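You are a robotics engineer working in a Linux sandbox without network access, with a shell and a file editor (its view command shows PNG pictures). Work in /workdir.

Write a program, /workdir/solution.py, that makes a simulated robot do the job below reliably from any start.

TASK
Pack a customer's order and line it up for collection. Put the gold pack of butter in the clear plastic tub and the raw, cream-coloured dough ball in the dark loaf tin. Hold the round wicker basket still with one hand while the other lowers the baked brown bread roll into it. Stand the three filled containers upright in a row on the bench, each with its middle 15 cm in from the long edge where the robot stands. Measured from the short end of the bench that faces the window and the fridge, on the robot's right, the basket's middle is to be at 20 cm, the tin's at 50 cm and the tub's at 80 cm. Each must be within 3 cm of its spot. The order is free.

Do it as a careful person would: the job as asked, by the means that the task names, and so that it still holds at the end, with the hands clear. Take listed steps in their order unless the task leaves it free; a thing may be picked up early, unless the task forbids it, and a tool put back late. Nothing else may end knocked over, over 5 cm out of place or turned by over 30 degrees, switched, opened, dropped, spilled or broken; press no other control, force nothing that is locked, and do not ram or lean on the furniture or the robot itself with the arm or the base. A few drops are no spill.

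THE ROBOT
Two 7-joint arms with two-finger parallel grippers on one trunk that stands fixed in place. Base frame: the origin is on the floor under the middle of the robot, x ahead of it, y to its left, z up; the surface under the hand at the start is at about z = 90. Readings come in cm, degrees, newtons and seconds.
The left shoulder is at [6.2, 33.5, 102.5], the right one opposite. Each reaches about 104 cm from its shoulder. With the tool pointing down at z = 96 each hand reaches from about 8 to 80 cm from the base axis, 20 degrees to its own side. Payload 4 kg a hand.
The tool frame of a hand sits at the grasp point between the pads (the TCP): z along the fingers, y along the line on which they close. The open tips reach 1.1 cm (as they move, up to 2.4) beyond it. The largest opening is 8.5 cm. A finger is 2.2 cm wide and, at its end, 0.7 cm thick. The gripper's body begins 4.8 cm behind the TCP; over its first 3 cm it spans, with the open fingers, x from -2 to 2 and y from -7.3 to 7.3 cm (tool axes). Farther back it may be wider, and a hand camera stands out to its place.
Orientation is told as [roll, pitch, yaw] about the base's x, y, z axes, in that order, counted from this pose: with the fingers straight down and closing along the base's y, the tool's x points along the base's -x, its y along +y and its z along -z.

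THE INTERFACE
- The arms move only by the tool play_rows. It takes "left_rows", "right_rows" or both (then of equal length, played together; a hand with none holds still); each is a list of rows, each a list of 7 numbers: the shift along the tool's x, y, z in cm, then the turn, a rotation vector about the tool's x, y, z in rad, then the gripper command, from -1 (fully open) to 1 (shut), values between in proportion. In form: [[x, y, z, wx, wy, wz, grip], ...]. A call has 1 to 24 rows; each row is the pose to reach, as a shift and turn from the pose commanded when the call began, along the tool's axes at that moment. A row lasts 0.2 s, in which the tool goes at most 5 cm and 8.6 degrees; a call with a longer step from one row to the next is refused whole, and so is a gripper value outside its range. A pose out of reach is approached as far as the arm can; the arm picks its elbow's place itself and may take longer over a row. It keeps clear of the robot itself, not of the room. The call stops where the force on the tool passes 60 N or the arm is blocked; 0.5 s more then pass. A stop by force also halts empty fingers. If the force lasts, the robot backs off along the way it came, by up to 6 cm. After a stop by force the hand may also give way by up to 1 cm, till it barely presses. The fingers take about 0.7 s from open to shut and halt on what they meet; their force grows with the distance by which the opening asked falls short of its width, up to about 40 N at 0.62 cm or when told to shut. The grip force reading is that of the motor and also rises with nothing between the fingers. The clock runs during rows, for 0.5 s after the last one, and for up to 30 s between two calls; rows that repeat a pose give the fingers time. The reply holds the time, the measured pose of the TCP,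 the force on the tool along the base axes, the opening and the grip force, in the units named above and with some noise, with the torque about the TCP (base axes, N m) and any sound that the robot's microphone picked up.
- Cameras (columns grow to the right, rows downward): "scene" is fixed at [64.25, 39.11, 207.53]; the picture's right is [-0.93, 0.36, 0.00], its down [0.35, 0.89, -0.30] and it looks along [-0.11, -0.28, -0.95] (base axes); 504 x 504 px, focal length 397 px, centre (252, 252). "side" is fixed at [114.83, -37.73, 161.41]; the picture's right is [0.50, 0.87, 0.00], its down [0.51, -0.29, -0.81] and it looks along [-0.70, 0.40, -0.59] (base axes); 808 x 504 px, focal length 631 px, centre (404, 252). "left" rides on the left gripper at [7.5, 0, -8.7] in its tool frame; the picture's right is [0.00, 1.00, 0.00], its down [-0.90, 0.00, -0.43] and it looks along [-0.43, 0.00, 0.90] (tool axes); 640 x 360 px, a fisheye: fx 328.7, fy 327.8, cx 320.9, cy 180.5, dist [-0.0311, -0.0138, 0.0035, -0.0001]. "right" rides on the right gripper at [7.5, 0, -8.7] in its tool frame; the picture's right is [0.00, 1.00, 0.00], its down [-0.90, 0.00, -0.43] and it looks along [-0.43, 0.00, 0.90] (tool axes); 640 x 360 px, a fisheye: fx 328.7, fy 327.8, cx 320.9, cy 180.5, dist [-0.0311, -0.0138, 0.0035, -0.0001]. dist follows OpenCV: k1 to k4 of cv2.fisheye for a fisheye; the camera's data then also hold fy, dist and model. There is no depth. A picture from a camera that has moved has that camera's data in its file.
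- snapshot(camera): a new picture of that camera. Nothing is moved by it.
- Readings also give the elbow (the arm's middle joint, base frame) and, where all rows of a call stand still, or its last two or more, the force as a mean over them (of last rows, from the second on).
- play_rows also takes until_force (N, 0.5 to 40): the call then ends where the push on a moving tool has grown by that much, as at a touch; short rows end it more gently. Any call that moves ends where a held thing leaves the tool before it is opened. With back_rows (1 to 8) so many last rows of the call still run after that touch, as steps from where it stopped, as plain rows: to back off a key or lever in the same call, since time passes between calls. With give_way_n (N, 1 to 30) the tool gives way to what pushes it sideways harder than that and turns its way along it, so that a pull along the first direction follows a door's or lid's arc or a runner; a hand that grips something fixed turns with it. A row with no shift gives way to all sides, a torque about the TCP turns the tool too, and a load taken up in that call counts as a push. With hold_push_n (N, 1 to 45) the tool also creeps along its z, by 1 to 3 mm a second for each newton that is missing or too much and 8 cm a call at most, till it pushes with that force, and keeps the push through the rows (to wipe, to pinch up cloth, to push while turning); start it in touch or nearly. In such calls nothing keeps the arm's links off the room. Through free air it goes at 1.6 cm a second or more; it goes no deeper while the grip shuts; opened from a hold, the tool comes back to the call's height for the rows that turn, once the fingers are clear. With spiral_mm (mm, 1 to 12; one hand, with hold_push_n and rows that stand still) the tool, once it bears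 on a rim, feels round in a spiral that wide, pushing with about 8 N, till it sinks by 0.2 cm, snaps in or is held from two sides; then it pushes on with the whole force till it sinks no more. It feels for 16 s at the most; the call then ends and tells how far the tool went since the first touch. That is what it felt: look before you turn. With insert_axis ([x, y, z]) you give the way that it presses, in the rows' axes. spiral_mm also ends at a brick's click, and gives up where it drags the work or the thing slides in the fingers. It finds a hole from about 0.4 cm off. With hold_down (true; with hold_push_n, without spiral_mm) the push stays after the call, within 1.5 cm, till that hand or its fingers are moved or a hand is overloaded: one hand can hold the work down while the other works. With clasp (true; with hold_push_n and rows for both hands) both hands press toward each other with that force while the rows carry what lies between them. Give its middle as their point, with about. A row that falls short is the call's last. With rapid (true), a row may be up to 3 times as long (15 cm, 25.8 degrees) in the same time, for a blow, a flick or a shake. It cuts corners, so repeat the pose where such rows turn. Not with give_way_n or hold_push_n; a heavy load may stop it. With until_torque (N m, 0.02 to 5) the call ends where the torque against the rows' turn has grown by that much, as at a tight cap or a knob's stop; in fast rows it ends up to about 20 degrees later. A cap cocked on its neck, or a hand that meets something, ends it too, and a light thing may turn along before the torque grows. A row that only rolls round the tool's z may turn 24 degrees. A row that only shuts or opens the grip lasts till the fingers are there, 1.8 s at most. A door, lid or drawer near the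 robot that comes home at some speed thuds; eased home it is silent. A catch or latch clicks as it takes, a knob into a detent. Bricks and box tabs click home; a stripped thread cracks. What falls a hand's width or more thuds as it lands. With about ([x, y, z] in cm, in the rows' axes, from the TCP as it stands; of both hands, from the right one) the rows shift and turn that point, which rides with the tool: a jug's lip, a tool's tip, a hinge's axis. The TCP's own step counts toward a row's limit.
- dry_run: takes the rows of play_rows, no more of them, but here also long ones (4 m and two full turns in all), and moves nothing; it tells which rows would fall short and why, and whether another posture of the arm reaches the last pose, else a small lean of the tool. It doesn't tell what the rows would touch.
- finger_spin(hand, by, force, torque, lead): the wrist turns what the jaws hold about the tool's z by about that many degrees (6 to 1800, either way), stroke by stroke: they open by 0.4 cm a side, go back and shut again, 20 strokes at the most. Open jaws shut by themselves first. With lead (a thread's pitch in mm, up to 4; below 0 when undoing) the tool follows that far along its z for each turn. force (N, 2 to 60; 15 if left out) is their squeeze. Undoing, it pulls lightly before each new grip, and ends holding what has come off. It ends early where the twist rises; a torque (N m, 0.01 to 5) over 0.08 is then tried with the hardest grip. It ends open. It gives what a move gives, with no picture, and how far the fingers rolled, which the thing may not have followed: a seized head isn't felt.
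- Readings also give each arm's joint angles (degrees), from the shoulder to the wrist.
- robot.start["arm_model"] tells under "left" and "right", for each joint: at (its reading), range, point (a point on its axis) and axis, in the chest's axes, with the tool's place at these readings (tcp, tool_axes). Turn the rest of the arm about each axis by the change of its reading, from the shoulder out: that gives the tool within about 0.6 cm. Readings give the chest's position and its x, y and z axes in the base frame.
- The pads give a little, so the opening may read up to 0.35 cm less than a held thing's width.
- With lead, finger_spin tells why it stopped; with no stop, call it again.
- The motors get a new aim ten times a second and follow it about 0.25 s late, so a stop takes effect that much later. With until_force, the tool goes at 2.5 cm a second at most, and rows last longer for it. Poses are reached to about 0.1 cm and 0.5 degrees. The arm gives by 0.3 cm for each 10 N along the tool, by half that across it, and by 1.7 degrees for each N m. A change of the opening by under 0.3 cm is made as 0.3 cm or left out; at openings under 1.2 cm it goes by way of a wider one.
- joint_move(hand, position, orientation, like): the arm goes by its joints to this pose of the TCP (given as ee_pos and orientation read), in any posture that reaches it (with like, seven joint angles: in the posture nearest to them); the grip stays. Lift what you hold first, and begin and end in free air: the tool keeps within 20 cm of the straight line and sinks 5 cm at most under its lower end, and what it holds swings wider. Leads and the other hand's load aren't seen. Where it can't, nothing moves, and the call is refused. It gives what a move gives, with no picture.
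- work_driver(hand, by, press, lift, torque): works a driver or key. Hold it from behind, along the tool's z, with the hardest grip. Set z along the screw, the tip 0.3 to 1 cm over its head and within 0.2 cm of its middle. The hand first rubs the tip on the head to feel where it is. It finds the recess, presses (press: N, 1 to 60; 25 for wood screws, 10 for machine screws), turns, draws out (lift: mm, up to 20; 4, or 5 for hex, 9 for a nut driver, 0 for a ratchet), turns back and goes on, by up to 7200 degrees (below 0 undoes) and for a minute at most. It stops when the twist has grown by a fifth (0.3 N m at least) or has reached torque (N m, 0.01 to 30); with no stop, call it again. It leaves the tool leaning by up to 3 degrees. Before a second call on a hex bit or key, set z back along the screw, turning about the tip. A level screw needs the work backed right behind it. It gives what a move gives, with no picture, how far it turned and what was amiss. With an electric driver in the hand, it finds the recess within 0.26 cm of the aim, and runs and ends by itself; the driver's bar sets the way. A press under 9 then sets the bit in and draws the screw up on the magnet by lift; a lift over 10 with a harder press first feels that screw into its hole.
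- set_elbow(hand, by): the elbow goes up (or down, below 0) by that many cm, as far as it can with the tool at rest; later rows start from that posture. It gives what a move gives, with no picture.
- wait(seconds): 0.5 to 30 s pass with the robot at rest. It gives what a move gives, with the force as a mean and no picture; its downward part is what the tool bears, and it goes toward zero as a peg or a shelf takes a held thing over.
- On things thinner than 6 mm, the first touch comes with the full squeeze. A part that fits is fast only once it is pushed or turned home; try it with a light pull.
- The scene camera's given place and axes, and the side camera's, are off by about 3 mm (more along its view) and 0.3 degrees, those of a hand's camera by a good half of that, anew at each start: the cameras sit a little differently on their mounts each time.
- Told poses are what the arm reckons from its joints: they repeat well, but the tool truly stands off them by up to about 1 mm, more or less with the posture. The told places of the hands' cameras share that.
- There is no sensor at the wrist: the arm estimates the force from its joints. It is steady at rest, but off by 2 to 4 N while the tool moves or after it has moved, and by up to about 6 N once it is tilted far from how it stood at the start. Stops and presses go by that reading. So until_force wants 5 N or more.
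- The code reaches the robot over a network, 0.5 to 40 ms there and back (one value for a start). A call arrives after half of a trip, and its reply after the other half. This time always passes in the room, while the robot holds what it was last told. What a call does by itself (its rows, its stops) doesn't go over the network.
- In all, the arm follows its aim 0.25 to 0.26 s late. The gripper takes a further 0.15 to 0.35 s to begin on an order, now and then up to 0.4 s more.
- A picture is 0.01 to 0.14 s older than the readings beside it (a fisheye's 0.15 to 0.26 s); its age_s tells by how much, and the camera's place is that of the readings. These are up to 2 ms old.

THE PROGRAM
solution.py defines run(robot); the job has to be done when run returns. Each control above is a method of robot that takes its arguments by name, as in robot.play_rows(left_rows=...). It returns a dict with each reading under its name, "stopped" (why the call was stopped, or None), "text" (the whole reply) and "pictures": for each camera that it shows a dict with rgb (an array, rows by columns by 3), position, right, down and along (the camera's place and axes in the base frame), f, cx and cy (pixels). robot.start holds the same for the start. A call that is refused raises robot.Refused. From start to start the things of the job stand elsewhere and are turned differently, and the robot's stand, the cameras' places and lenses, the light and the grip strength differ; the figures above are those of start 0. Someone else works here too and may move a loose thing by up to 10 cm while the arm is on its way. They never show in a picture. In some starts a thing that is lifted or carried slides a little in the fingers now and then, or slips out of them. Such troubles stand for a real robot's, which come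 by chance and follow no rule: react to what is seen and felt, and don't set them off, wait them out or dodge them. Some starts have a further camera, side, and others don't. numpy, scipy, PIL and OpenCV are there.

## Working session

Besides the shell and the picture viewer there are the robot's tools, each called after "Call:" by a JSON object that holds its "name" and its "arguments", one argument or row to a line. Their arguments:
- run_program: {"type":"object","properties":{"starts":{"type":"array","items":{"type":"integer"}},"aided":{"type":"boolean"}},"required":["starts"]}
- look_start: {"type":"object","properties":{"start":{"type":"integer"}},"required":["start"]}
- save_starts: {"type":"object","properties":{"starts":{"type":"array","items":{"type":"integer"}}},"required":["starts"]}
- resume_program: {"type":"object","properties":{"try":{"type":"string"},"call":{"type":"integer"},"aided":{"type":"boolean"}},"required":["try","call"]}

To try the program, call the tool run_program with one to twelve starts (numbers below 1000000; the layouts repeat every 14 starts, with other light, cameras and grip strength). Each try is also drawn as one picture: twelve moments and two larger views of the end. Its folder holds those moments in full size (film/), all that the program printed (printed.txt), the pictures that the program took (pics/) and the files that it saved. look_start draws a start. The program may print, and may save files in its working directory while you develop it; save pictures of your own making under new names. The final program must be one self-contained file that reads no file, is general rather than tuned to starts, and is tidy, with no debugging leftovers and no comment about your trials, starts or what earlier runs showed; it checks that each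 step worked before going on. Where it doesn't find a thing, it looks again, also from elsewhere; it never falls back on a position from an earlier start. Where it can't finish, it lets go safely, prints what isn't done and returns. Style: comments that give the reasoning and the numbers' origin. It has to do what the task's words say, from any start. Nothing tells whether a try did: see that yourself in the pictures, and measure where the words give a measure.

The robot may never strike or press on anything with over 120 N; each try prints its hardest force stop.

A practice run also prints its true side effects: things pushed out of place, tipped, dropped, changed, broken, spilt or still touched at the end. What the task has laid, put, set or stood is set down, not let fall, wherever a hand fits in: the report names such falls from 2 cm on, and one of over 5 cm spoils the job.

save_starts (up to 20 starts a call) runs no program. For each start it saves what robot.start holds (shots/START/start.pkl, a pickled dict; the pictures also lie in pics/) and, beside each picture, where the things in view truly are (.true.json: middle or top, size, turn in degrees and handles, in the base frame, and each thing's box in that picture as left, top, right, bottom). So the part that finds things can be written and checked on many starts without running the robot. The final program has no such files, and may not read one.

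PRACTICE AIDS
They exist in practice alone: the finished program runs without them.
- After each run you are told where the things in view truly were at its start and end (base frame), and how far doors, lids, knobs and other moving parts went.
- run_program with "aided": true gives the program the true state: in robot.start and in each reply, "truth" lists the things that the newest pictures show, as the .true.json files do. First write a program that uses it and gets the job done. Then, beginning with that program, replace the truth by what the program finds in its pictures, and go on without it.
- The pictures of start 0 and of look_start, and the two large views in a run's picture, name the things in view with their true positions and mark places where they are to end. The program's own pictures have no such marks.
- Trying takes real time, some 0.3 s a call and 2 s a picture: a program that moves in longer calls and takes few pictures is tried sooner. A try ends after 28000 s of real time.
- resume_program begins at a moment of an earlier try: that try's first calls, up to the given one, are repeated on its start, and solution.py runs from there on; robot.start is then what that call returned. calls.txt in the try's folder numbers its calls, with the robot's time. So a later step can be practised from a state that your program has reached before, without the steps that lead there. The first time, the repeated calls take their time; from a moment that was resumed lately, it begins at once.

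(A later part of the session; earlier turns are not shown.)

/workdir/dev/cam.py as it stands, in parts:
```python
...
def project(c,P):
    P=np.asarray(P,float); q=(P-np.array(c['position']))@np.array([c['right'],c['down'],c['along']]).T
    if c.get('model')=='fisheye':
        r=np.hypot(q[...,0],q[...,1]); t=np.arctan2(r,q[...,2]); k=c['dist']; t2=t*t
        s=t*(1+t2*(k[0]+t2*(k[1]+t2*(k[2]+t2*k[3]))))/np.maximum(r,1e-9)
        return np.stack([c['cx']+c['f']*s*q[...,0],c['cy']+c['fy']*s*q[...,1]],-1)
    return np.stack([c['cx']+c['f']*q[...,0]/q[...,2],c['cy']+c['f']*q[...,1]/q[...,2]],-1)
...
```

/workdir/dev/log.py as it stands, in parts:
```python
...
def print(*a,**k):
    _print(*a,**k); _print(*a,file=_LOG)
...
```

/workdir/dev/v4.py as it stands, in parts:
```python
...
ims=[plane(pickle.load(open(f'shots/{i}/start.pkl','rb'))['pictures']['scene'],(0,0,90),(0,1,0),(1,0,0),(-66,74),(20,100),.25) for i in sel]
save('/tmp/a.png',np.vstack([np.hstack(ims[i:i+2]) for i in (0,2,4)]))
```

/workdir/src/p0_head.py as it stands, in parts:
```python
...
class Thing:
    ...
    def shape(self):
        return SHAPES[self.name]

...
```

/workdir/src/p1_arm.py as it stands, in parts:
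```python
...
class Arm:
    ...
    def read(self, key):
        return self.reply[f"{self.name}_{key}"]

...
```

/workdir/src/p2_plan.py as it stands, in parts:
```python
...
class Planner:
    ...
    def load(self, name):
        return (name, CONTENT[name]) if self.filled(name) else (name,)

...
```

Call:
{"name": "run_program", "arguments": {
  "starts": [3,4,5,6,10,11,14,22,23,47,59,35],
  "aided": true
}}

```text
start 3: the program ran to its end; ended at 206 s after 130 calls; force stops 0; side effects: none; picture: runs/011_start3/film.png
truly, at the start (base frame, cm): butter pack middle [42.2, 19.0, 92.0], turned 111.0 degrees; dough tub middle [64.5, 31.5, 95.0], turned -92.0 degrees; dough ball middle [78.2, -12.9, 92.1]; loaf tin middle [52.0, -2.9, 93.5], turned 180.0 degrees; proving basket middle [61.0, -20.4, 93.2], turned -4.0 degrees; bread roll middle [37.7, -34.2, 92.3]
truly, at the end (base frame, cm): butter pack middle [45.1, 24.3, 92.4], turned -180.0 degrees; dough tub middle [45.1, 24.4, 95.0], turned -90.0 degrees; bench top top [96.0, 48.0, 90.0], turned 180.0 degrees; dough ball middle [45.7, -6.0, 92.7]; loaf tin middle [45.8, -6.0, 93.5], turned 180.0 degrees; proving basket middle [44.8, -35.9, 93.2], turned -8.0 degrees; bread roll middle [45.5, -35.4, 92.9]; bowl scraper middle [50.0, 44.7, 90.2], turned 180.0 degrees
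   seen elsewhere inspect tin 46.4 -5.7 180 was 52.0 -2.9 180
Trying anew: the tin stands otherwise than was planned for.
Trying anew: the tub met something on its way down.
   seen elsewhere rest butter 45.1 24.3 -180 was 64.4 31.4 178
   seen elsewhere rest tub 45.1 24.4 -90 was 64.5 31.5 -92
   seen elsewhere rest butter 45.1 24.3 -180 was 64.4 31.4 178
   seen elsewhere rest tub 45.1 24.4 -90 was 64.5 31.5 -92
   seen elsewhere rest butter 45.1 24.3 -180 was 64.4 31.4 178
   seen elsewhere rest tub 45.1 24.4 -90 was 64.5 31.5 -92
   seen elsewhere update butter 45.1 24.3 -180 was 64.4 31.4 178
   seen elsewhere update tub 45.1 24.4 -90 was 64.5 31.5 -92

start 4: the program ran to its end; ended at 227 s after 141 calls; force stops 0; side effects: none; picture: runs/011_start4/film.png
truly, at the start (base frame, cm): butter pack middle [45.4, 35.1, 92.0], turned 135.0 degrees; dough tub middle [66.2, 26.2, 95.0], turned -4.0 degrees; dough ball middle [78.2, -12.9, 92.1]; loaf tin middle [54.8, -1.1, 93.5], turned -180.0 degrees; proving basket middle [57.4, -25.2, 93.2], turned 167.0 degrees; bread roll middle [36.1, -39.9, 92.3]
truly, at the end (base frame, cm): butter pack middle [44.9, 24.0, 92.4], turned 90.0 degrees; dough tub middle [44.9, 24.0, 95.0], turned 0.0 degrees; dough ball middle [45.0, -5.9, 92.7]; loaf tin middle [45.1, -5.9, 93.5], turned -180.0 degrees; proving basket middle [44.6, -36.4, 93.2], turned 161.0 degrees; bread roll middle [44.8, -36.5, 92.9]; bowl scraper middle [50.0, 44.7, 90.2], turned -180.0 degrees

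start 5: the program ran to its end; ended at 234 s after 150 calls; force stops 0; side effects: none; picture: runs/011_start5/film.png
truly, at the start (base frame, cm): butter pack middle [46.0, 49.4, 92.0], turned -6.0 degrees; dough tub middle [70.4, 24.5, 95.0], turned 67.0 degrees; dough ball middle [83.2, -17.9, 92.1]; loaf tin middle [53.7, -0.3, 93.5], turned 180.0 degrees; proving basket middle [62.3, -31.4, 93.2], turned -164.0 degrees; bread roll middle [40.0, -46.6, 92.3]
truly, at the end (base frame, cm): butter pack middle [50.1, 19.0, 92.4], turned 0.0 degrees; dough tub middle [50.1, 19.0, 95.0], turned 90.0 degrees; dough ball middle [49.9, -11.3, 92.7]; loaf tin middle [50.1, -11.2, 93.5], turned 180.0 degrees; proving basket middle [49.6, -41.0, 93.2], turned -166.0 degrees; bread roll middle [49.3, -41.3, 92.9]; bowl scraper middle [55.0, 39.7, 90.2], turned 180.0 degrees
truly, parts that move: kitchen scale tare button slides from 0 (shut) to 2 (open) mm: -0 at the start, -0 to -0 on the way, -0 at the end
Trying anew: the butter didn't come along.
   seen elsewhere rest butter 54.8 50.0 -8 was 46.0 49.4 -6
   seen elsewhere rest butter 54.8 50.0 -8 was 46.0 49.4 -6
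   seen elsewhere rest butter 54.8 50.0 -8 was 46.0 49.4 -6
   seen elsewhere update butter 54.8 50.0 -8 was 46.0 49.4 -6

start 6: the program ran to its end; ended at 777 s after 485 calls; force stops 0; side effects: butter was dropped, not set down; picture: runs/011_start6/film.png
truly, at the start (base frame, cm): butter pack middle [43.1, 29.0, 92.0], turned 138.0 degrees; dough tub middle [67.0, 22.0, 95.0], turned 180.0 degrees; bench top top [96.0, 48.0, 90.0], turned 180.0 degrees; dough ball middle [78.2, -12.9, 92.1]; loaf tin middle [56.0, -7.5, 93.5], turned 180.0 degrees; proving basket middle [64.6, -39.0, 93.2], turned 74.0 degrees; bread roll middle [37.1, -41.1, 92.3]
truly, at the end (base frame, cm): butter pack middle [69.9, 13.5, 95.0], turned 70.0 degrees; dough tub middle [52.2, 23.8, 95.0], turned -180.0 degrees; bench top top [96.0, 48.0, 90.0], turned 180.0 degrees; dough ball middle [45.1, -6.2, 92.7]; loaf tin middle [45.1, -6.2, 93.5], turned -180.0 degrees; proving basket middle [45.7, -35.8, 93.2], turned 82.0 degrees; bread roll middle [45.2, -36.2, 92.9]; bowl scraper middle [50.0, 44.7, 90.2], turned 180.0 degrees
   seen elsewhere inspect tub 58.8 27.2 -177 was 67.0 22.0 180
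   seen elsewhere inspect tub 58.8 27.2 -177 was 67.0 22.0 180
   seen elsewhere inspect tub 58.8 27.2 -177 was 67.0 22.0 180
Trying anew: the tub stands otherwise than was planned for.
   seen elsewhere update butter 69.8 13.4 122 was 43.1 29.0 138
Trying anew: the hand met something on its way to the butter.
Not done: the butter is not in the tub.
Not done: the tub is not on its spot.

start 10: the program ran to its end; ended at 197 s after 135 calls; force stops 0; side effects: none; picture: runs/011_start10/film.png
truly, at the start (base frame, cm): butter pack middle [30.6, 15.9, 92.0], turned -123.0 degrees; dough tub middle [63.8, 30.4, 95.0], turned -44.0 degrees; bench top top [91.0, 48.0, 90.0], turned 180.0 degrees; dough ball middle [73.2, -12.9, 92.1]; loaf tin middle [48.0, -7.2, 93.5], turned 180.0 degrees; proving basket middle [57.0, -28.0, 93.2], turned 180.0 degrees; bread roll middle [36.1, -32.4, 92.3]
truly, at the end (base frame, cm): butter pack middle [40.0, 23.9, 92.4], turned -90.0 degrees; dough tub middle [40.1, 23.9, 95.0], turned 0.0 degrees; bench top top [91.0, 48.0, 90.0], turned 180.0 degrees; dough ball middle [40.0, -6.2, 92.7]; loaf tin middle [39.9, -6.1, 93.5], turned -180.0 degrees; proving basket middle [40.0, -36.1, 93.2], turned 180.0 degrees; bread roll middle [40.1, -36.1, 92.9]; bowl scraper middle [45.0, 44.7, 90.2], turned 180.0 degrees

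start 11: the program ran to its end; ended at 211 s after 139 calls; force stops 0; side effects: none; picture: runs/011_start11/film.png
truly, at the start (base frame, cm): butter pack middle [30.8, 17.4, 92.0], turned 68.0 degrees; dough tub middle [66.3, 30.5, 95.0], turned 130.0 degrees; bench top top [91.0, 48.0, 90.0], turned 180.0 degrees; dough ball middle [73.2, -12.9, 92.1]; loaf tin middle [51.0, -6.4, 93.5], turned 180.0 degrees; proving basket middle [54.9, -27.9, 93.2], turned 107.0 degrees; bread roll middle [32.2, -26.2, 92.3]
truly, at the end (base frame, cm): butter pack middle [39.9, 24.0, 92.4], turned -1.0 degrees; dough tub middle [40.0, 23.9, 95.0], turned 90.0 degrees; bench top top [91.0, 48.0, 90.0], turned 180.0 degrees; dough ball middle [40.1, -6.1, 92.7]; loaf tin middle [40.0, -6.1, 93.5], turned 180.0 degrees; proving basket middle [40.5, -36.2, 93.2], turned 115.0 degrees; bread roll middle [40.1, -37.1, 92.9]; bowl scraper middle [45.0, 44.7, 90.2], turned 180.0 degrees

start 14: the program ran to its end; ended at 243 s after 158 calls; force stops 0; side effects: none; picture: runs/011_start14/film.png
truly, at the start (base frame, cm): butter pack middle [47.1, 59.6, 92.0], turned 167.0 degrees; dough tub middle [63.3, 31.8, 95.0], turned -91.0 degrees; bench top top [91.0, 53.0, 90.0], turned 180.0 degrees; dough ball middle [73.2, -7.9, 92.1]; loaf tin middle [52.5, -2.7, 93.5], turned 180.0 degrees; proving basket middle [57.0, -23.0, 93.2], turned 180.0 degrees; bread roll middle [39.7, -31.1, 92.3]
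truly, at the end (base frame, cm): butter pack middle [40.1, 28.8, 92.4], turned 179.0 degrees; dough tub middle [40.1, 28.9, 95.0], turned -91.0 degrees; bench top top [91.0, 53.0, 90.0], turned 180.0 degrees; dough ball middle [40.1, -1.0, 92.7]; loaf tin middle [40.0, -1.0, 93.5], turned 180.0 degrees; proving basket middle [39.8, -31.0, 93.2], turned 179.0 degrees; bread roll middle [40.1, -31.0, 92.9]; bowl scraper middle [45.0, 49.7, 90.2], turned 180.0 degrees
truly, parts that move: kitchen scale tare button slides from 0 (shut) to 2 (open) mm: -0 at the start, -0 to -0 on the way, -0 at the end
   seen elsewhere inspect tub 45.2 29.0 -90 was 40.1 28.9 -90
Trying anew: the tub stands otherwise than was planned for.

start 22: the program ran to its end; ended at 224 s after 139 calls; force stops 0; side effects: none; picture: runs/011_start22/film.png
truly, at the start (base frame, cm): butter pack middle [64.1, 34.6, 92.0], turned 179.0 degrees; dough tub middle [62.0, 22.0, 95.0], turned 180.0 degrees; bench top top [91.0, 48.0, 90.0], turned 180.0 degrees; dough ball middle [73.2, -12.9, 92.1]; loaf tin middle [44.7, 0.8, 93.5], turned 180.0 degrees; proving basket middle [55.2, -18.0, 93.2], turned -165.0 degrees; bread roll middle [37.0, -24.6, 92.3]; bowl scraper middle [45.0, 44.7, 90.2], turned 180.0 degrees; ramekin middle [58.0, 69.0, 92.3], turned 180.0 degrees; kitchen scale tare button middle [53.9, 84.5, 91.9], slid to -0.0 (shut 0.0, open 0.2)
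truly, at the end (base frame, cm): butter pack middle [40.1, 23.9, 92.4], turned 90.0 degrees; dough tub middle [40.0, 23.9, 95.0], turned -180.0 degrees; bench top top [91.0, 48.0, 90.0], turned 180.0 degrees; dough ball middle [40.1, -5.9, 92.7]; loaf tin middle [40.0, -5.9, 93.5], turned -180.0 degrees; proving basket middle [40.3, -35.5, 93.2], turned -162.0 degrees; bread roll middle [40.3, -35.9, 92.9]; bowl scraper middle [45.0, 44.7, 90.2], turned 180.0 degrees
truly, parts that move: kitchen scale tare button slides from 0 (shut) to 2 (open) mm: -0 at the start, -0 to -0 on the way, -0 at the end

start 23: the program ran to its end; ended at 226 s after 139 calls; force stops 0; side effects: none; picture: runs/011_start23/film.png
truly, at the start (base frame, cm): butter pack middle [63.5, 41.4, 92.0], turned 144.0 degrees; dough tub middle [67.2, 23.1, 95.0], turned -99.0 degrees; bench top top [96.0, 43.0, 90.0], turned 180.0 degrees; dough ball middle [78.2, -17.9, 92.1]; loaf tin middle [56.8, -7.2, 93.5], turned 180.0 degrees; proving basket middle [61.1, -28.1, 93.2], turned 90.0 degrees; bread roll middle [40.3, -32.3, 92.3]; bowl scraper middle [50.0, 39.7, 90.2], turned 180.0 degrees; ramekin middle [63.0, 64.0, 92.3], turned 180.0 degrees; kitchen scale tare button middle [58.9, 79.5, 91.9], slid to -0.0 (shut 0.0, open 0.2)
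truly, at the end (base frame, cm): butter pack middle [44.9, 19.0, 92.4], turned -180.0 degrees; dough tub middle [44.9, 18.9, 95.0], turned -90.0 degrees; bench top top [96.0, 43.0, 90.0], turned 180.0 degrees; dough ball middle [45.1, -11.2, 92.7]; loaf tin middle [45.0, -11.2, 93.5], turned -180.0 degrees; proving basket middle [45.1, -40.9, 93.2], turned 91.0 degrees; bread roll middle [45.2, -40.9, 92.9]; bowl scraper middle [50.0, 39.7, 90.2], turned 180.0 degrees
truly, parts that move: kitchen scale tare button slides from 0 (shut) to 2 (open) mm: -0 at the start, -0 to -0 on the way, -0 at the end

start 47: the program ran to its end; ended at 210 s after 137 calls; force stops 0; side effects: none; picture: runs/011_start47/film.png
truly, at the start (base frame, cm): butter pack middle [46.0, 49.4, 92.0], turned -6.0 degrees; dough tub middle [70.4, 24.5, 95.0], turned 67.0 degrees; bench top top [101.0, 43.0, 90.0], turned 180.0 degrees; dough ball middle [83.2, -17.9, 92.1]; loaf tin middle [53.7, -0.3, 93.5], turned 180.0 degrees; proving basket middle [62.3, -31.4, 93.2], turned -164.0 degrees; bread roll middle [40.0, -46.6, 92.3]
truly, at the end (base frame, cm): butter pack middle [50.0, 19.0, 92.4], turned 0.0 degrees; dough tub middle [50.0, 19.0, 95.0], turned 90.0 degrees; bench top top [101.0, 43.0, 90.0], turned 180.0 degrees; dough ball middle [50.0, -11.3, 92.6]; loaf tin middle [50.1, -11.3, 93.5], turned -180.0 degrees; proving basket middle [49.8, -40.9, 93.2], turned -165.0 degrees; bread roll middle [49.7, -41.3, 92.9]; bowl scraper middle [55.0, 39.7, 90.2], turned 180.0 degrees
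truly, parts that move: kitchen scale tare button slides from 0 (shut) to 2 (open) mm: -0 at the start, -0 to -0 on the way, -0 at the end

start 59: the program ran to its end; ended at 235 s after 151 calls; force stops 0; side effects: none; picture: runs/011_start59/film.png
truly, at the start (base frame, cm): butter pack middle [42.2, 19.0, 92.0], turned 111.0 degrees; dough tub middle [64.5, 31.5, 95.0], turned -92.0 degrees; dough ball middle [78.2, -12.9, 92.1]; loaf tin middle [52.0, -2.9, 93.5], turned -180.0 degrees; proving basket middle [61.0, -20.4, 93.2], turned -4.0 degrees; bread roll middle [37.7, -34.2, 92.3]
truly, at the end (base frame, cm): butter pack middle [45.0, 23.9, 92.4], turned 180.0 degrees; dough tub middle [44.9, 24.0, 95.0], turned -90.0 degrees; bench top top [96.0, 48.0, 90.0], turned -180.0 degrees; dough ball middle [45.1, -6.0, 92.7]; loaf tin middle [45.1, -6.0, 93.5], turned 180.0 degrees; proving basket middle [45.2, -36.5, 93.2], turned -11.0 degrees; bread roll middle [45.6, -35.7, 92.9]; bowl scraper middle [50.0, 44.7, 90.2], turned -180.0 degrees
Trying anew: stopped in row 8 (left hand): the held thing left the tool; the commanded pose is now the measured one.

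start 35: the program ran to its end; ended at 229 s after 150 calls; force stops 0; side effects: none; picture: runs/011_start35/film.png
truly, at the start (base frame, cm): butter pack middle [55.4, 11.1, 92.0], turned 161.0 degrees; dough tub middle [72.0, 17.0, 95.0], turned 180.0 degrees; bench top top [101.0, 43.0, 90.0], turned 180.0 degrees; dough ball middle [83.2, -17.9, 92.1]; loaf tin middle [57.9, -13.4, 93.5], turned 180.0 degrees; proving basket middle [67.4, -44.3, 93.2], turned 22.0 degrees; bread roll middle [41.3, -28.2, 92.3]
truly, at the end (base frame, cm): butter pack middle [49.8, 18.8, 92.4], turned 90.0 degrees; dough tub middle [49.9, 18.9, 95.0], turned 180.0 degrees; bench top top [101.0, 43.0, 90.0], turned 180.0 degrees; dough ball middle [50.0, -11.2, 92.7]; loaf tin middle [50.0, -11.1, 93.5], turned -180.0 degrees; proving basket middle [49.9, -41.8, 93.2], turned 15.0 degrees; bread roll middle [49.4, -41.1, 93.0]; bowl scraper middle [55.0, 39.7, 90.2], turned 180.0 degrees
```

```bash
cd /workdir && sh_() { sed -e 's/ J \[[^]]*\]//' -e 's/; the commanded pose.*//' "$@" | cut -c1-190; }; echo == 3; sh_ runs/011_start3/log.txt | grep -B7 -A3 'Trying'; echo == 5; sh_ runs/011_start5/log.txt | grep -B10 -A3 'Trying'; echo == 14;  sh_ runs/011_start14/log.txt | grep -B7 -A3 'Trying'; echo == 59;  sh_ runs/011_start59/log.txt | grep -B10 -A18 'Trying'
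```

```text
== 3
  . 96.6 r 1 [34.94, -42.11, 108.28] F [2.9, 0.0, -1.2] o 3.08 0.0   
  . 102.0 r 24 [31.24, -38.34, 118.23] F [2.4, -1.7, -0.9] o 8.47 0.0   
  . 104.1 r 8 [30.0, -36.95, 121.43] F [3.8, 1.3, 0.4] o 8.47 0.1   
STEP l tin (52 3 y180 l22)>(45 0 y180 l22) m8.4
  . 109.8 l 24 [52.09, 8.01, 108.37] F [-0.8, -0.2, -0.4] o 3.25 0.0   
  . 111.3 l 4 [51.95, 5.38, 102.1] F [-1.6, -0.6, -0.2] o 3.25 0.0   
   seen elsewhere inspect tin 46.4 -5.7 180 was 52.0 -2.9 180
Trying anew: the tin stands otherwise than was planned for.
  . 113.1 l 6 [51.96, 5.4, 102.11] F [-1.8, -0.9, -0.2] o 3.25 0.2   
  . 114.2 l 3 [51.99, 6.94, 105.99] F [-1.4, -1.3, -2.4] o 3.25 0.0   
  . 119.5 l 24 [30.1, 37.12, 121.51] F [-1.4, 0.2, 1.0] o 8.53 0.1   
--
  . 188.8 l 9 [55.5, 31.83, 112.22] F [-0.2, -0.3, -1.7] o 4.0 0.0   
  . 190.2 l 4 [56.37, 31.76, 105.45] F [-0.4, -0.6, -0.2] o 4.0 0.2   
  . 193.2 l 7 [57.3, 31.79, 99.48] F [-0.6, 0.3, -0.4] o 4.0 0.1 {'until_force': 8.0}  
  . 195.3 l 6 [57.32, 31.79, 99.5] F [-0.2, 0.3, -1.0] o 1.68 35.4   
  . 196.3 l 2 [57.22, 31.73, 100.93] F [-1.8, -0.3, -5.6] o 1.68 35.9   
  . 198.6 l 9 [37.73, 23.97, 101.1] F [0.5, -0.1, 2.5] o 1.73 36.0   
  . 199.6 l 3 [37.65, 23.98, 101.09] F [-3.2, -0.7, 1.6] o 1.73 35.9 {'until_force': 8.0} stopped in row 2 (left hand): the force on the tool changed by as much as was asked
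Trying anew: the tub met something on its way down.
  . 201.7 l 6 [37.78, 23.99, 101.12] F [-1.3, 1.9, -1.1] o 4.05 0.0   
  . 202.9 l 3 [37.06, 23.94, 105.97] F [-1.8, -0.7, -1.1] o 4.05 0.1   
  . 205.4 l 10 [30.12, 37.07, 121.48] F [-1.3, 0.7, -1.1] o 8.53 0.0   
== 5
  . 173.4 r 7 [50.08, -16.92, 105.99] F [0.3, -0.3, 0.4] o 8.52 0.1   
  . 174.1 r 1 [50.08, -17.11, 105.96] F [0.2, -1.5, 1.0] o 8.52 0.0   
  . 177.1 r 12 [29.94, -36.88, 121.54] F [0.9, 0.0, 1.4] o 8.52 0.0   
STEP l butter>tub (46 49 y174 l0)>(50 19 y180 l0) m6.7
  . 181.9 l 21 [50.07, 18.94, 107.42] F [-1.8, -0.3, 0.4] o 8.52 0.1   
  . 184.4 l 9 [46.05, 49.46, 106.87] F [-0.5, -2.2, -1.2] o 7.83 0.0   
  . 185.8 l 4 [46.02, 49.36, 99.82] F [-1.9, -0.9, 0.6] o 7.83 0.0   
  . 188.7 l 7 [46.02, 49.42, 93.94] F [-1.7, -1.4, 1.8] o 7.83 0.0 {'until_force': 8.0}  
  . 190.9 l 6 [46.03, 49.43, 93.93] F [-1.1, -2.2, 0.3] o 5.85 0.0   
  . 193.0 l 8 [46.03, 49.38, 105.43] F [-2.0, -0.5, -1.1] o 5.85 0.0   
Trying anew: the butter didn't come along.
  . 195.2 l 6 [46.03, 49.39, 105.4] F [-2.1, -0.6, -1.2] o 6.84 0.1   
  . 199.7 l 20 [30.1, 36.94, 121.54] F [-0.1, -0.6, -1.5] o 8.52 0.1   
   seen elsewhere rest butter 54.8 50.0 -8 was 46.0 49.4 -6
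== 14
  . 172.5 l 6 [40.04, -0.66, 93.84] F [0.7, 1.3, 0.6] o 8.53 0.0   
  . 174.4 l 7 [40.08, 4.84, 105.96] F [1.3, -0.3, -1.4] o 8.53 0.0   
  . 175.1 l 1 [39.95, 4.93, 105.99] F [1.5, -0.1, -1.3] o 8.53 0.0   
  . 178.1 l 12 [30.2, 36.95, 121.72] F [-0.5, -1.5, -0.7] o 8.53 0.0   
STEP l butter>tub (47 60 y167 l0)>(40 29 y180 l0) m6.1
  . 183.6 l 21 [40.09, 28.93, 107.51] F [-0.6, -0.6, 0.7] o 8.53 0.0   
   seen elsewhere inspect tub 45.2 29.0 -90 was 40.1 28.9 -90
Trying anew: the tub stands otherwise than was planned for.
  . 188.3 l 21 [29.87, 37.06, 121.49] F [0.4, -1.1, -0.8] o 8.53 0.1   
STEP l tub (38 29 y90 l8)>(33 29 y90 l8) m8.4
  . 190.7 l 9 [36.12, 28.93, 112.29] F [0.1, 0.2, 0.8] o 3.96 0.1   
== 59
  . 155.1 r 7 [45.05, -11.77, 106.1] F [-0.3, -0.7, -1.2] o 8.47 0.1   
  . 155.8 r 1 [45.09, -11.9, 105.9] F [-0.5, -0.2, -1.5] o 8.47 0.1   
  . 158.7 r 12 [29.92, -37.04, 121.51] F [-0.9, 1.5, -1.6] o 8.47 0.1   
STEP l butter>tub (42 19 y111 l0)>(64 32 y178 l0) m6.7
  . 163.8 l 21 [64.48, 31.43, 107.48] F [-2.8, 0.8, 0.3] o 8.51 0.0   
  . 166.3 l 10 [42.24, 19.01, 106.83] F [-1.0, 0.4, -1.2] o 7.84 0.0   
  . 167.7 l 4 [42.14, 18.99, 99.84] F [-2.4, -2.1, 0.1] o 7.84 0.1   
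  . 170.6 l 7 [42.22, 19.02, 93.88] F [-2.5, -0.5, 0.2] o 7.84 0.0 {'until_force': 8.0}  
  . 172.7 l 6 [42.2, 19.0, 94.0] F [-2.1, -0.7, 0.3] o 6.22 17.9   
  . 175.0 l 8 [42.21, 18.97, 105.32] F [-1.2, -0.6, 1.4] o 5.81 0.0  stopped in row 8 (left hand): the held thing left the tool
Trying anew: stopped in row 8 (left hand): the held thing left the tool
  . 176.9 l 6 [42.21, 18.97, 105.32] F [-1.2, -0.6, 1.4] o 6.81 0.1   
  . 179.6 l 11 [29.95, 37.02, 121.5] F [-2.0, 1.9, -1.0] o 8.47 0.1   
STEP l butter>tub (42 19 y111 l0)>(64 32 y178 l0) m6.7
  . 184.3 l 21 [64.49, 31.61, 107.3] F [-1.7, 0.7, 0.1] o 8.47 0.1   
  . 187.0 l 10 [42.09, 18.95, 106.92] F [-1.7, 0.9, 1.9] o 7.81 0.0   
  . 188.4 l 4 [42.24, 19.01, 99.83] F [-2.3, -0.6, 0.9] o 7.81 0.0   
  . 191.3 l 7 [42.19, 19.03, 93.91] F [-3.8, 0.2, 1.0] o 7.81 0.2 {'until_force': 8.0}  
  . 193.4 l 6 [42.22, 19.0, 94.0] F [-2.6, -0.1, 3.4] o 6.22 18.1   
  . 195.5 l 8 [42.07, 19.04, 105.36] F [-1.8, 0.1, -4.1] o 6.22 17.9   
  . 198.4 l 11 [64.57, 31.49, 105.36] F [-1.7, 1.3, -1.4] o 6.22 17.5   
  . 199.3 l 1 [64.5, 31.55, 105.43] F [-1.6, -0.5, -1.2] o 6.22 17.9   
  . 204.3 l 13 [64.52, 31.5, 94.73] F [-3.0, 1.0, 4.0] o 6.22 18.5 {'until_force': 8.0}  
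  . 206.6 l 6 [64.51, 31.48, 94.73] F [-2.3, 0.6, -0.9] o 6.88 0.1   
  . 208.3 l 6 [64.47, 31.48, 105.63] F [-1.6, 0.7, -0.4] o 6.88 0.1   
  . 209.0 l 1 [64.46, 31.55, 107.51] F [-1.8, 0.8, -0.1] o 6.88 0.0   
  . 213.8 l 21 [29.93, 36.9, 121.53] F [-1.0, 0.0, -0.8] o 8.51 0.1   
STEP l tub (57 32 y88 l8)>(38 24 y90 l8) m8.4
  . 216.4 l 9 [55.48, 31.83, 112.19] F [-1.8, -0.5, 0.4] o 4.03 0.0   
```

```bash
cd /workdir && sh_() { sed -e 's/ J \[[^]]*\]//' -e 's/; the commanded pose.*//' "$@" | cut -c1-190; }; echo == 6; sh_ runs/011_start6/log.txt | grep -m1 -B16 -A30 'Trying'; cat runs/011_start59/calls.txt | sed -n 1,12p | cut -c1-200
```

```text
== 6
  . 144.2 r 9 [45.17, -6.53, 93.75] F [-1.6, 0.5, -1.3] o 6.09 1.5 {'until_force': 6.0}  
  . 146.2 r 6 [45.17, -6.53, 93.74] F [-1.6, 0.7, 0.1] o 8.47 0.0   
  . 148.2 r 7 [45.08, -12.02, 106.04] F [-1.0, 1.5, 1.4] o 8.47 0.1   
  . 148.9 r 1 [45.19, -12.09, 105.94] F [-0.4, 1.8, 1.0] o 8.47 0.1   
  . 151.9 r 12 [29.92, -37.04, 121.49] F [0.7, 0.9, -1.4] o 8.47 0.1   
STEP l butter>tub (43 29 y138 l16)>(67 22 y90 l16) m6.2
  . 154.9 l 12 [67.05, 25.63, 107.06] F [-0.8, -0.5, 1.7] o 8.5 0.1   
  . 157.4 l 9 [40.46, 31.49, 106.38] F [0.1, -0.8, 0.8] o 7.84 0.1   
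   seen elsewhere inspect tub 58.8 27.2 -177 was 67.0 22.0 180
  . 158.8 l 4 [41.79, 30.08, 99.61] F [-0.9, -1.1, 0.1] o 7.84 0.0   
   seen elsewhere inspect tub 58.8 27.2 -177 was 67.0 22.0 180
  . 161.7 l 7 [43.18, 28.98, 93.93] F [0.7, 0.0, -0.7] o 7.84 0.0 {'until_force': 8.0}  
  . 163.8 l 6 [43.18, 28.97, 93.94] F [0.6, -0.4, -0.7] o 6.19 9.7   
  . 166.1 l 8 [43.06, 29.03, 105.37] F [0.0, -1.1, -2.8] o 6.19 9.3   
  . 168.6 l 10 [67.0, 22.07, 105.38] F [-0.3, 1.5, -3.5] o 6.19 9.6   
   seen elsewhere inspect tub 58.8 27.2 -177 was 67.0 22.0 180
Trying anew: the tub stands otherwise than was planned for.
  . 170.7 l 6 [67.02, 21.99, 105.41] F [0.0, 2.6, -1.6] o 6.75 0.1   
  . 174.6 l 13 [30.18, 37.08, 121.65] F [-0.8, -1.5, 0.9] o 8.5 0.0   
   seen elsewhere update butter 69.8 13.4 122 was 43.1 29.0 138
STEP l tub (51 27 y93 l8)>(37 24 y90 l8) m8.4
  . 177.9 l 10 [49.06, 26.82, 112.35] F [-1.7, 0.5, 1.1] o 4.03 0.1   
  . 179.2 l 4 [50.08, 26.74, 105.38] F [-0.8, 0.2, 1.5] o 4.03 0.0   
  . 182.2 l 7 [51.01, 26.73, 99.53] F [1.1, -0.8, 0.2] o 4.03 0.1 {'until_force': 8.0}  
  . 185.3 l 6 [51.05, 26.71, 99.52] F [1.4, -0.3, 0.9] o 1.68 28.2   
  . 186.2 l 1 [50.98, 26.79, 100.99] F [1.1, 0.4, -3.2] o 1.68 27.7   
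  . 188.1 l 6 [37.05, 24.12, 100.81] F [0.6, -0.8, -6.5] o 1.68 27.9   
  . 189.2 l 2 [37.08, 23.92, 99.53] F [1.3, -0.1, 0.1] o 1.68 27.7 {'until_force': 8.0}  
  . 191.7 l 6 [37.1, 23.92, 99.55] F [-0.2, -0.2, -1.4] o 3.99 0.0   
  . 193.0 l 4 [36.1, 23.92, 105.79] F [-0.5, 0.9, 1.5] o 3.99 0.1   
  . 193.9 l 2 [35.26, 24.02, 112.34] F [-0.5, 0.2, -2.1] o 3.99 0.1   
  . 196.2 l 9 [30.03, 36.96, 121.57] F [0.0, -0.6, -1.0] o 8.5 0.2   
STEP l butter>tub (70 13 y122 l16)>(45 24 y90 l16) m5.7
  . 199.1 l 11 [44.99, 27.66, 106.99] F [-1.4, -1.3, -0.7] o 8.5 0.0   
  . 201.2 l 8 [67.95, 16.45, 106.47] F [-0.1, 0.6, 0.5] o 7.84 0.1   
  . 202.6 l 4 [68.94, 14.76, 99.74] F [-1.0, -1.1, 0.3] o 7.84 0.0   
  . 205.2 l 7 [69.52, 13.83, 96.05] F [-3.2, -0.3, 0.8] o 7.84 0.7 {'until_force': 8.0} stopped in row 6 (left hand): the force on the tool changed by as much as was asked
Trying anew: the hand met something on its way to the butter.
  . 206.9 l 6 [69.5, 13.96, 96.08] F [-3.0, 0.2, 1.4] o 7.84 0.6   
  . 208.6 l 6 [67.93, 16.34, 105.98] F [0.3, 0.6, -0.1] o 7.84 0.1   
  . 212.1 l 15 [30.07, 37.01, 121.62] F [1.5, -0.3, 0.2] o 8.5 0.0   
STEP l tub (45 17 y180 l8)>(52 17 y180 l8) m8.4
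  . 217.3 l 22 [45.0, 14.95, 112.34] F [-0.5, 0.6, -0.6] o 4.03 0.0   
  . 218.7 l 4 [45.03, 15.95, 105.4] F [-2.1, 0.0, -0.6] o 4.03 0.1   
  . 221.6 l 7 [44.97, 16.77, 99.47] F [0.6, -0.3, -1.5] o 4.03 0.1 {'until_force': 8.0}  
  . 223.7 l 6 [45.01, 16.74, 99.5] F [-0.2, 0.4, -1.2] o 1.68 27.9   
  . 224.7 l 2 [45.01, 16.73, 101.04] F [-1.9, 0.8, -3.4] o 1.68 27.8   
1 0.9 s play_rows
2 1.0 s snapshot
3 2.8 s play_rows
4 2.8 s snapshot
5 4.2 s play_rows
6 5.1 s play_rows
7 5.1 s snapshot
8 6.8 s play_rows
9 6.8 s snapshot
10 8.0 s play_rows
11 8.0 s snapshot
12 8.0 s snapshot
```

```bash
cd /workdir && cat > dev/data.py <<'E'
import pickle, glob, cv2, numpy as np, os
def rec(f):
    d=pickle.load(open(f,'rb')); p=d['pic']; p['rgb']=cv2.imdecode(p.pop('png'),1); d['file']=f; return d
def recs(run): return [rec(f) for f in sorted(glob.glob(run+'/d*.pkl'))]
def sheet(ims,cols,path,scale=1.0):
    ims=[cv2.resize(i,None,fx=scale,fy=scale,interpolation=cv2.INTER_AREA) if scale!=1 else i for i in ims]
    h=max(i.shape[0] for i in ims); w=max(i.shape[1] for i in ims); rows=(len(ims)+cols-1)//cols
    S=np.zeros((rows*h,cols*w,3),np.uint8)
    for k,i in enumerate(ims):
        if i.ndim==2: i=np.dstack([i]*3)
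        S[k//cols*h:k//cols*h+i.shape[0],k%cols*w:k%cols*w+i.shape[1]]=i
    cv2.imwrite(path,S[:,:,::-1])
E
mkdir -p tmp && python3 - <<'E'
import sys; sys.path.insert(0,'dev')
from data import *
R=recs('runs/011_start23')
ims=[]
for d in R:
    if d['cam'] in('left','right') and d['tag']!='rest':
        im=d['pic']['rgb'].copy(); cv2.putText(im,'%s %s %s %s'%(d['file'][-7:-4],d['cam'],d['tag'],d['name']),(5,25),0,.9,(255,0,0),2); ims.append(im)
print(len(ims), {k:v for k,v in R[0]['pic'].items() if k!='rgb'})
sheet(ims,5,'tmp/a.png',.55)
E
```

```text
31 {'position': array([ 32.49,  16.01, 131.71]), 'right': array([-0.0035,  1.    , -0.0017]), 'down': array([0.9032, 0.0038, 0.429 ]), 'along': array([ 0.429 ,  0.    , -0.9032]), 'f': 328.7, 'cx': 320.9, 'cy': 180.5, 'fy': 327.8, 'dist': array([-0.0311, -0.0138,  0.0035, -0.0001]), 'model': 'fisheye', 'age_s': 0.243}
```

View /workdir/tmp/a.png

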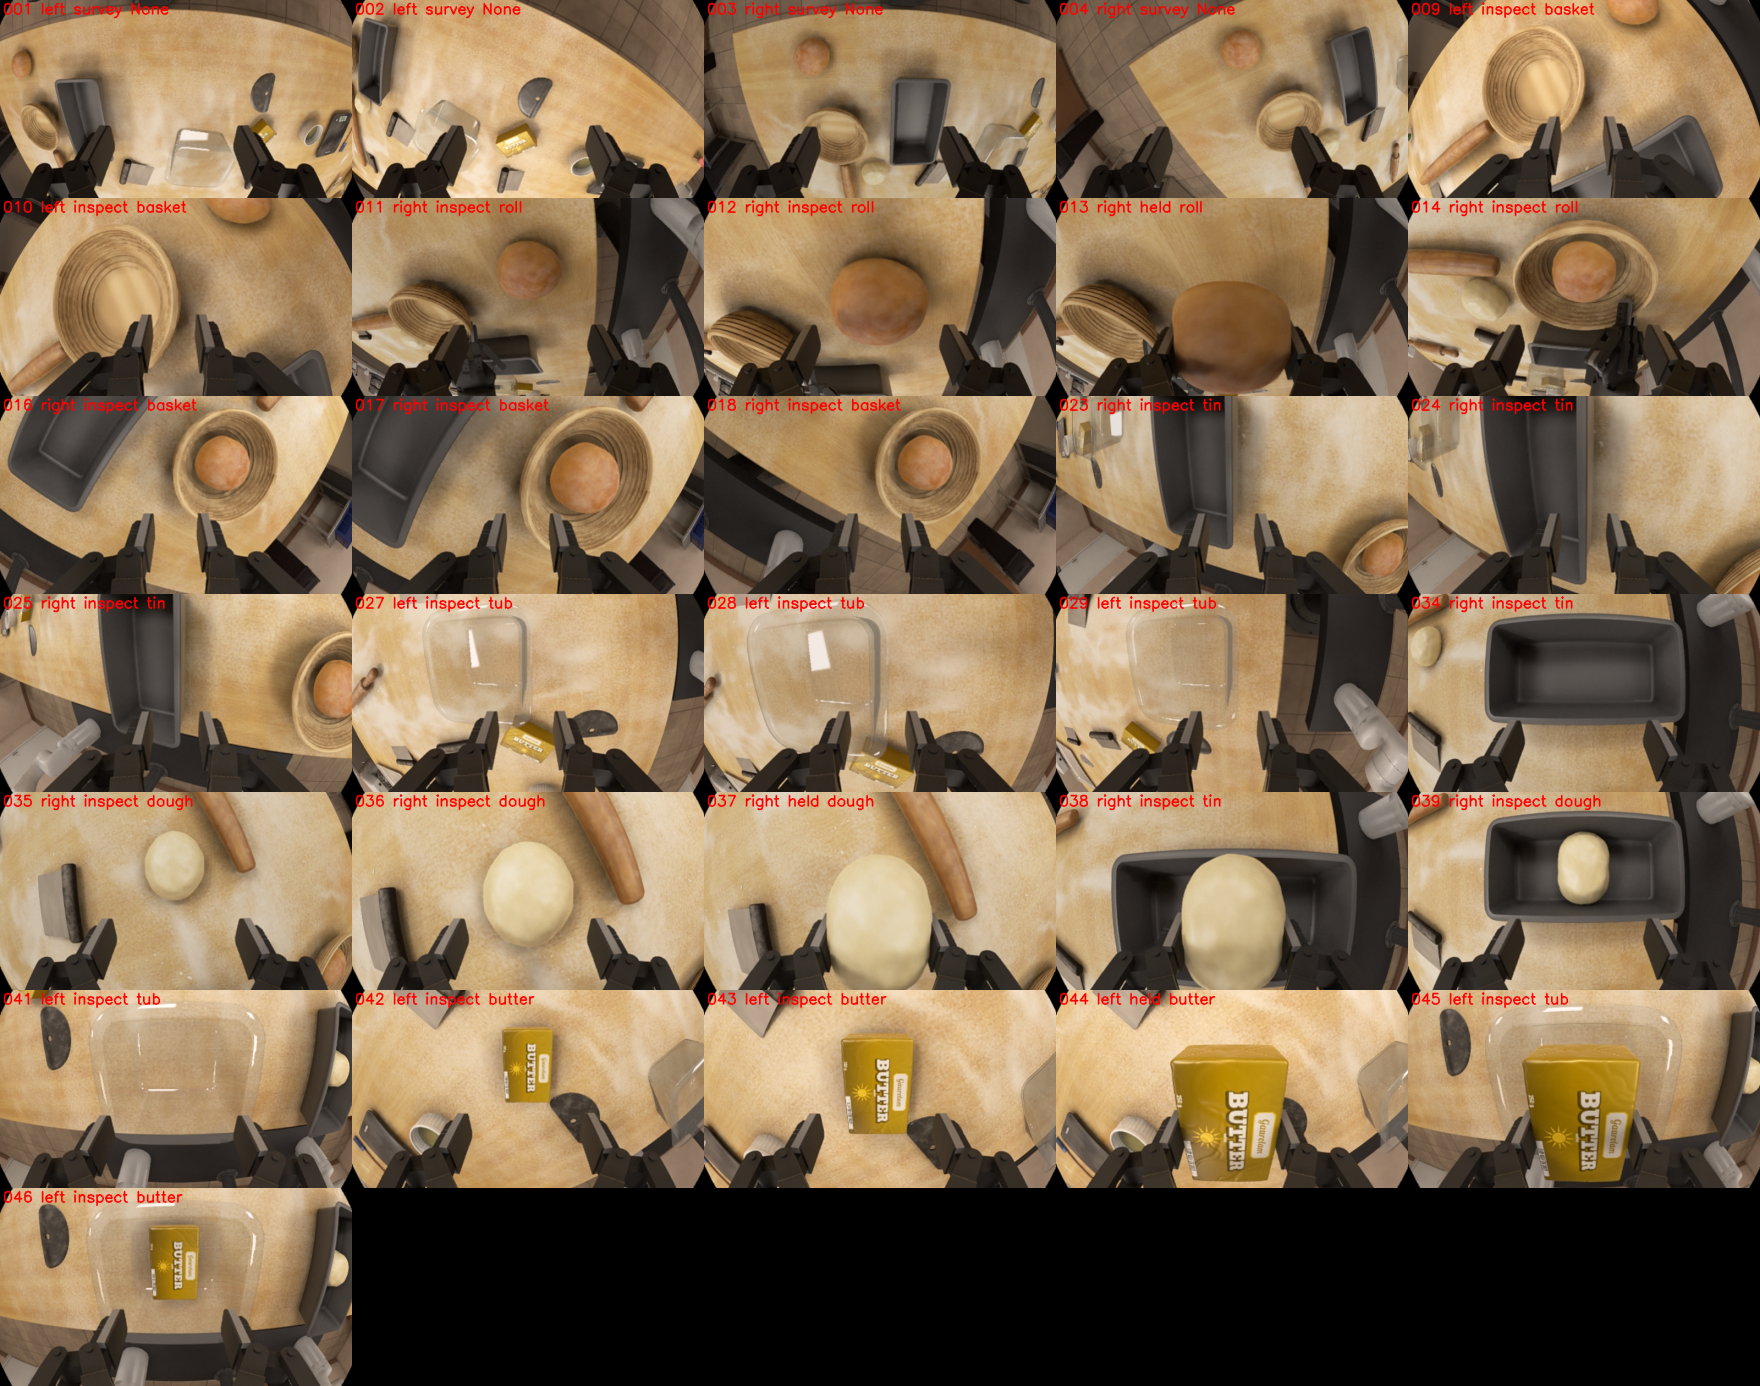

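```bash
cd /workdir && cat > dev/lib.py <<'E'
import sys, os; sys.path.insert(0,'/workdir/dev')
from data import *
import json, time
def build(*parts):
    g={'__name__':'sol'}
    import types; m=types.ModuleType('sol'); sys.modules['sol']=m
    exec(compile(''.join(open('/workdir/src/%s.py'%p).read() for p in parts),'sol','exec'),m.__dict__); return m
N={'butter pack':'butter','dough tub':'tub','dough ball':'dough','loaf tin':'tin','proving basket':'basket','bread roll':'roll'}
def true_things(S,L):
    T={}
    for t in L:
        if t['name'] in N:
            n=N[t['name']]; yaw=t.get('yaw',0)
            if n=='dough':
                c=np.array(t['corners']); a,b=c[0]-c[2],c[1]-c[3]; v=a if np.linalg.norm(a)>np.linalg.norm(b) else b; yaw=np.degrees(np.arctan2(v[1],v[0]))
            z0={'butter':2.0,'tub':5.0,'dough':2.1,'tin':3.5,'basket':3.2,'roll':2.3}[n]
            T[n]=S.Thing(n,t['centre'][0],t['centre'][1],float(yaw),t['centre'][2]-z0)
    return T
RUNS=sorted(glob.glob('/workdir/runs/009_*')+glob.glob('/workdir/runs/01[01]_*'))
E
cat > dev/f1.py <<'E'
from lib import *
from cam import project
S=build('p0_head','p1_arm')
rows=[]
for run in [RUNS[i] for i in (0,5,6,9,13,15,17)]:
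    R=recs(run)
    for d in [R[2],[r for r in R if r['cam']=='scene'][0]]:
        c=d['pic']; X,Y=np.meshgrid(np.arange(22,92,.25),np.arange(-60,55,.25),indexing='ij'); P=np.stack([X,Y,0*X+94],-1)
        m=project(c,P).astype(np.float32); im=cv2.remap(c['rgb'],m[...,0],m[...,1],cv2.INTER_LINEAR)
        if d['cam']!='scene': continue
        lg=np.log(im.astype(np.float32)+8); med=np.median(lg[60:,40:].reshape(-1,3),0); lg-=med
        L=lg.mean(-1); a=lg[...,0]-lg[...,1]; b=lg[...,1]-lg[...,2]
        f=lambda v,s:np.clip(128+v*s,0,255).astype(np.uint8)
        rows+=[im,f(L,200),f(a,900),f(b,400)]; print(run,np.exp(med)-8)
sheet(rows,4,'tmp/a.png')
E
python3 dev/f1.py
```

```text
/workdir/runs/009_start1 [184.      168.00002 131.99998]
/workdir/runs/010_start8 [252.99997 235.99995 184.     ]
/workdir/runs/010_start9 [180.99997 155.99998 117.99999]
/workdir/runs/011_start14 [209.49945 180.00003 135.00003]
/workdir/runs/011_start35 [192.      155.99998 113.99998]
/workdir/runs/011_start47 [199.       169.00002  123.000015]
/workdir/runs/011_start59 [193.99997  165.99998  124.000015]
```

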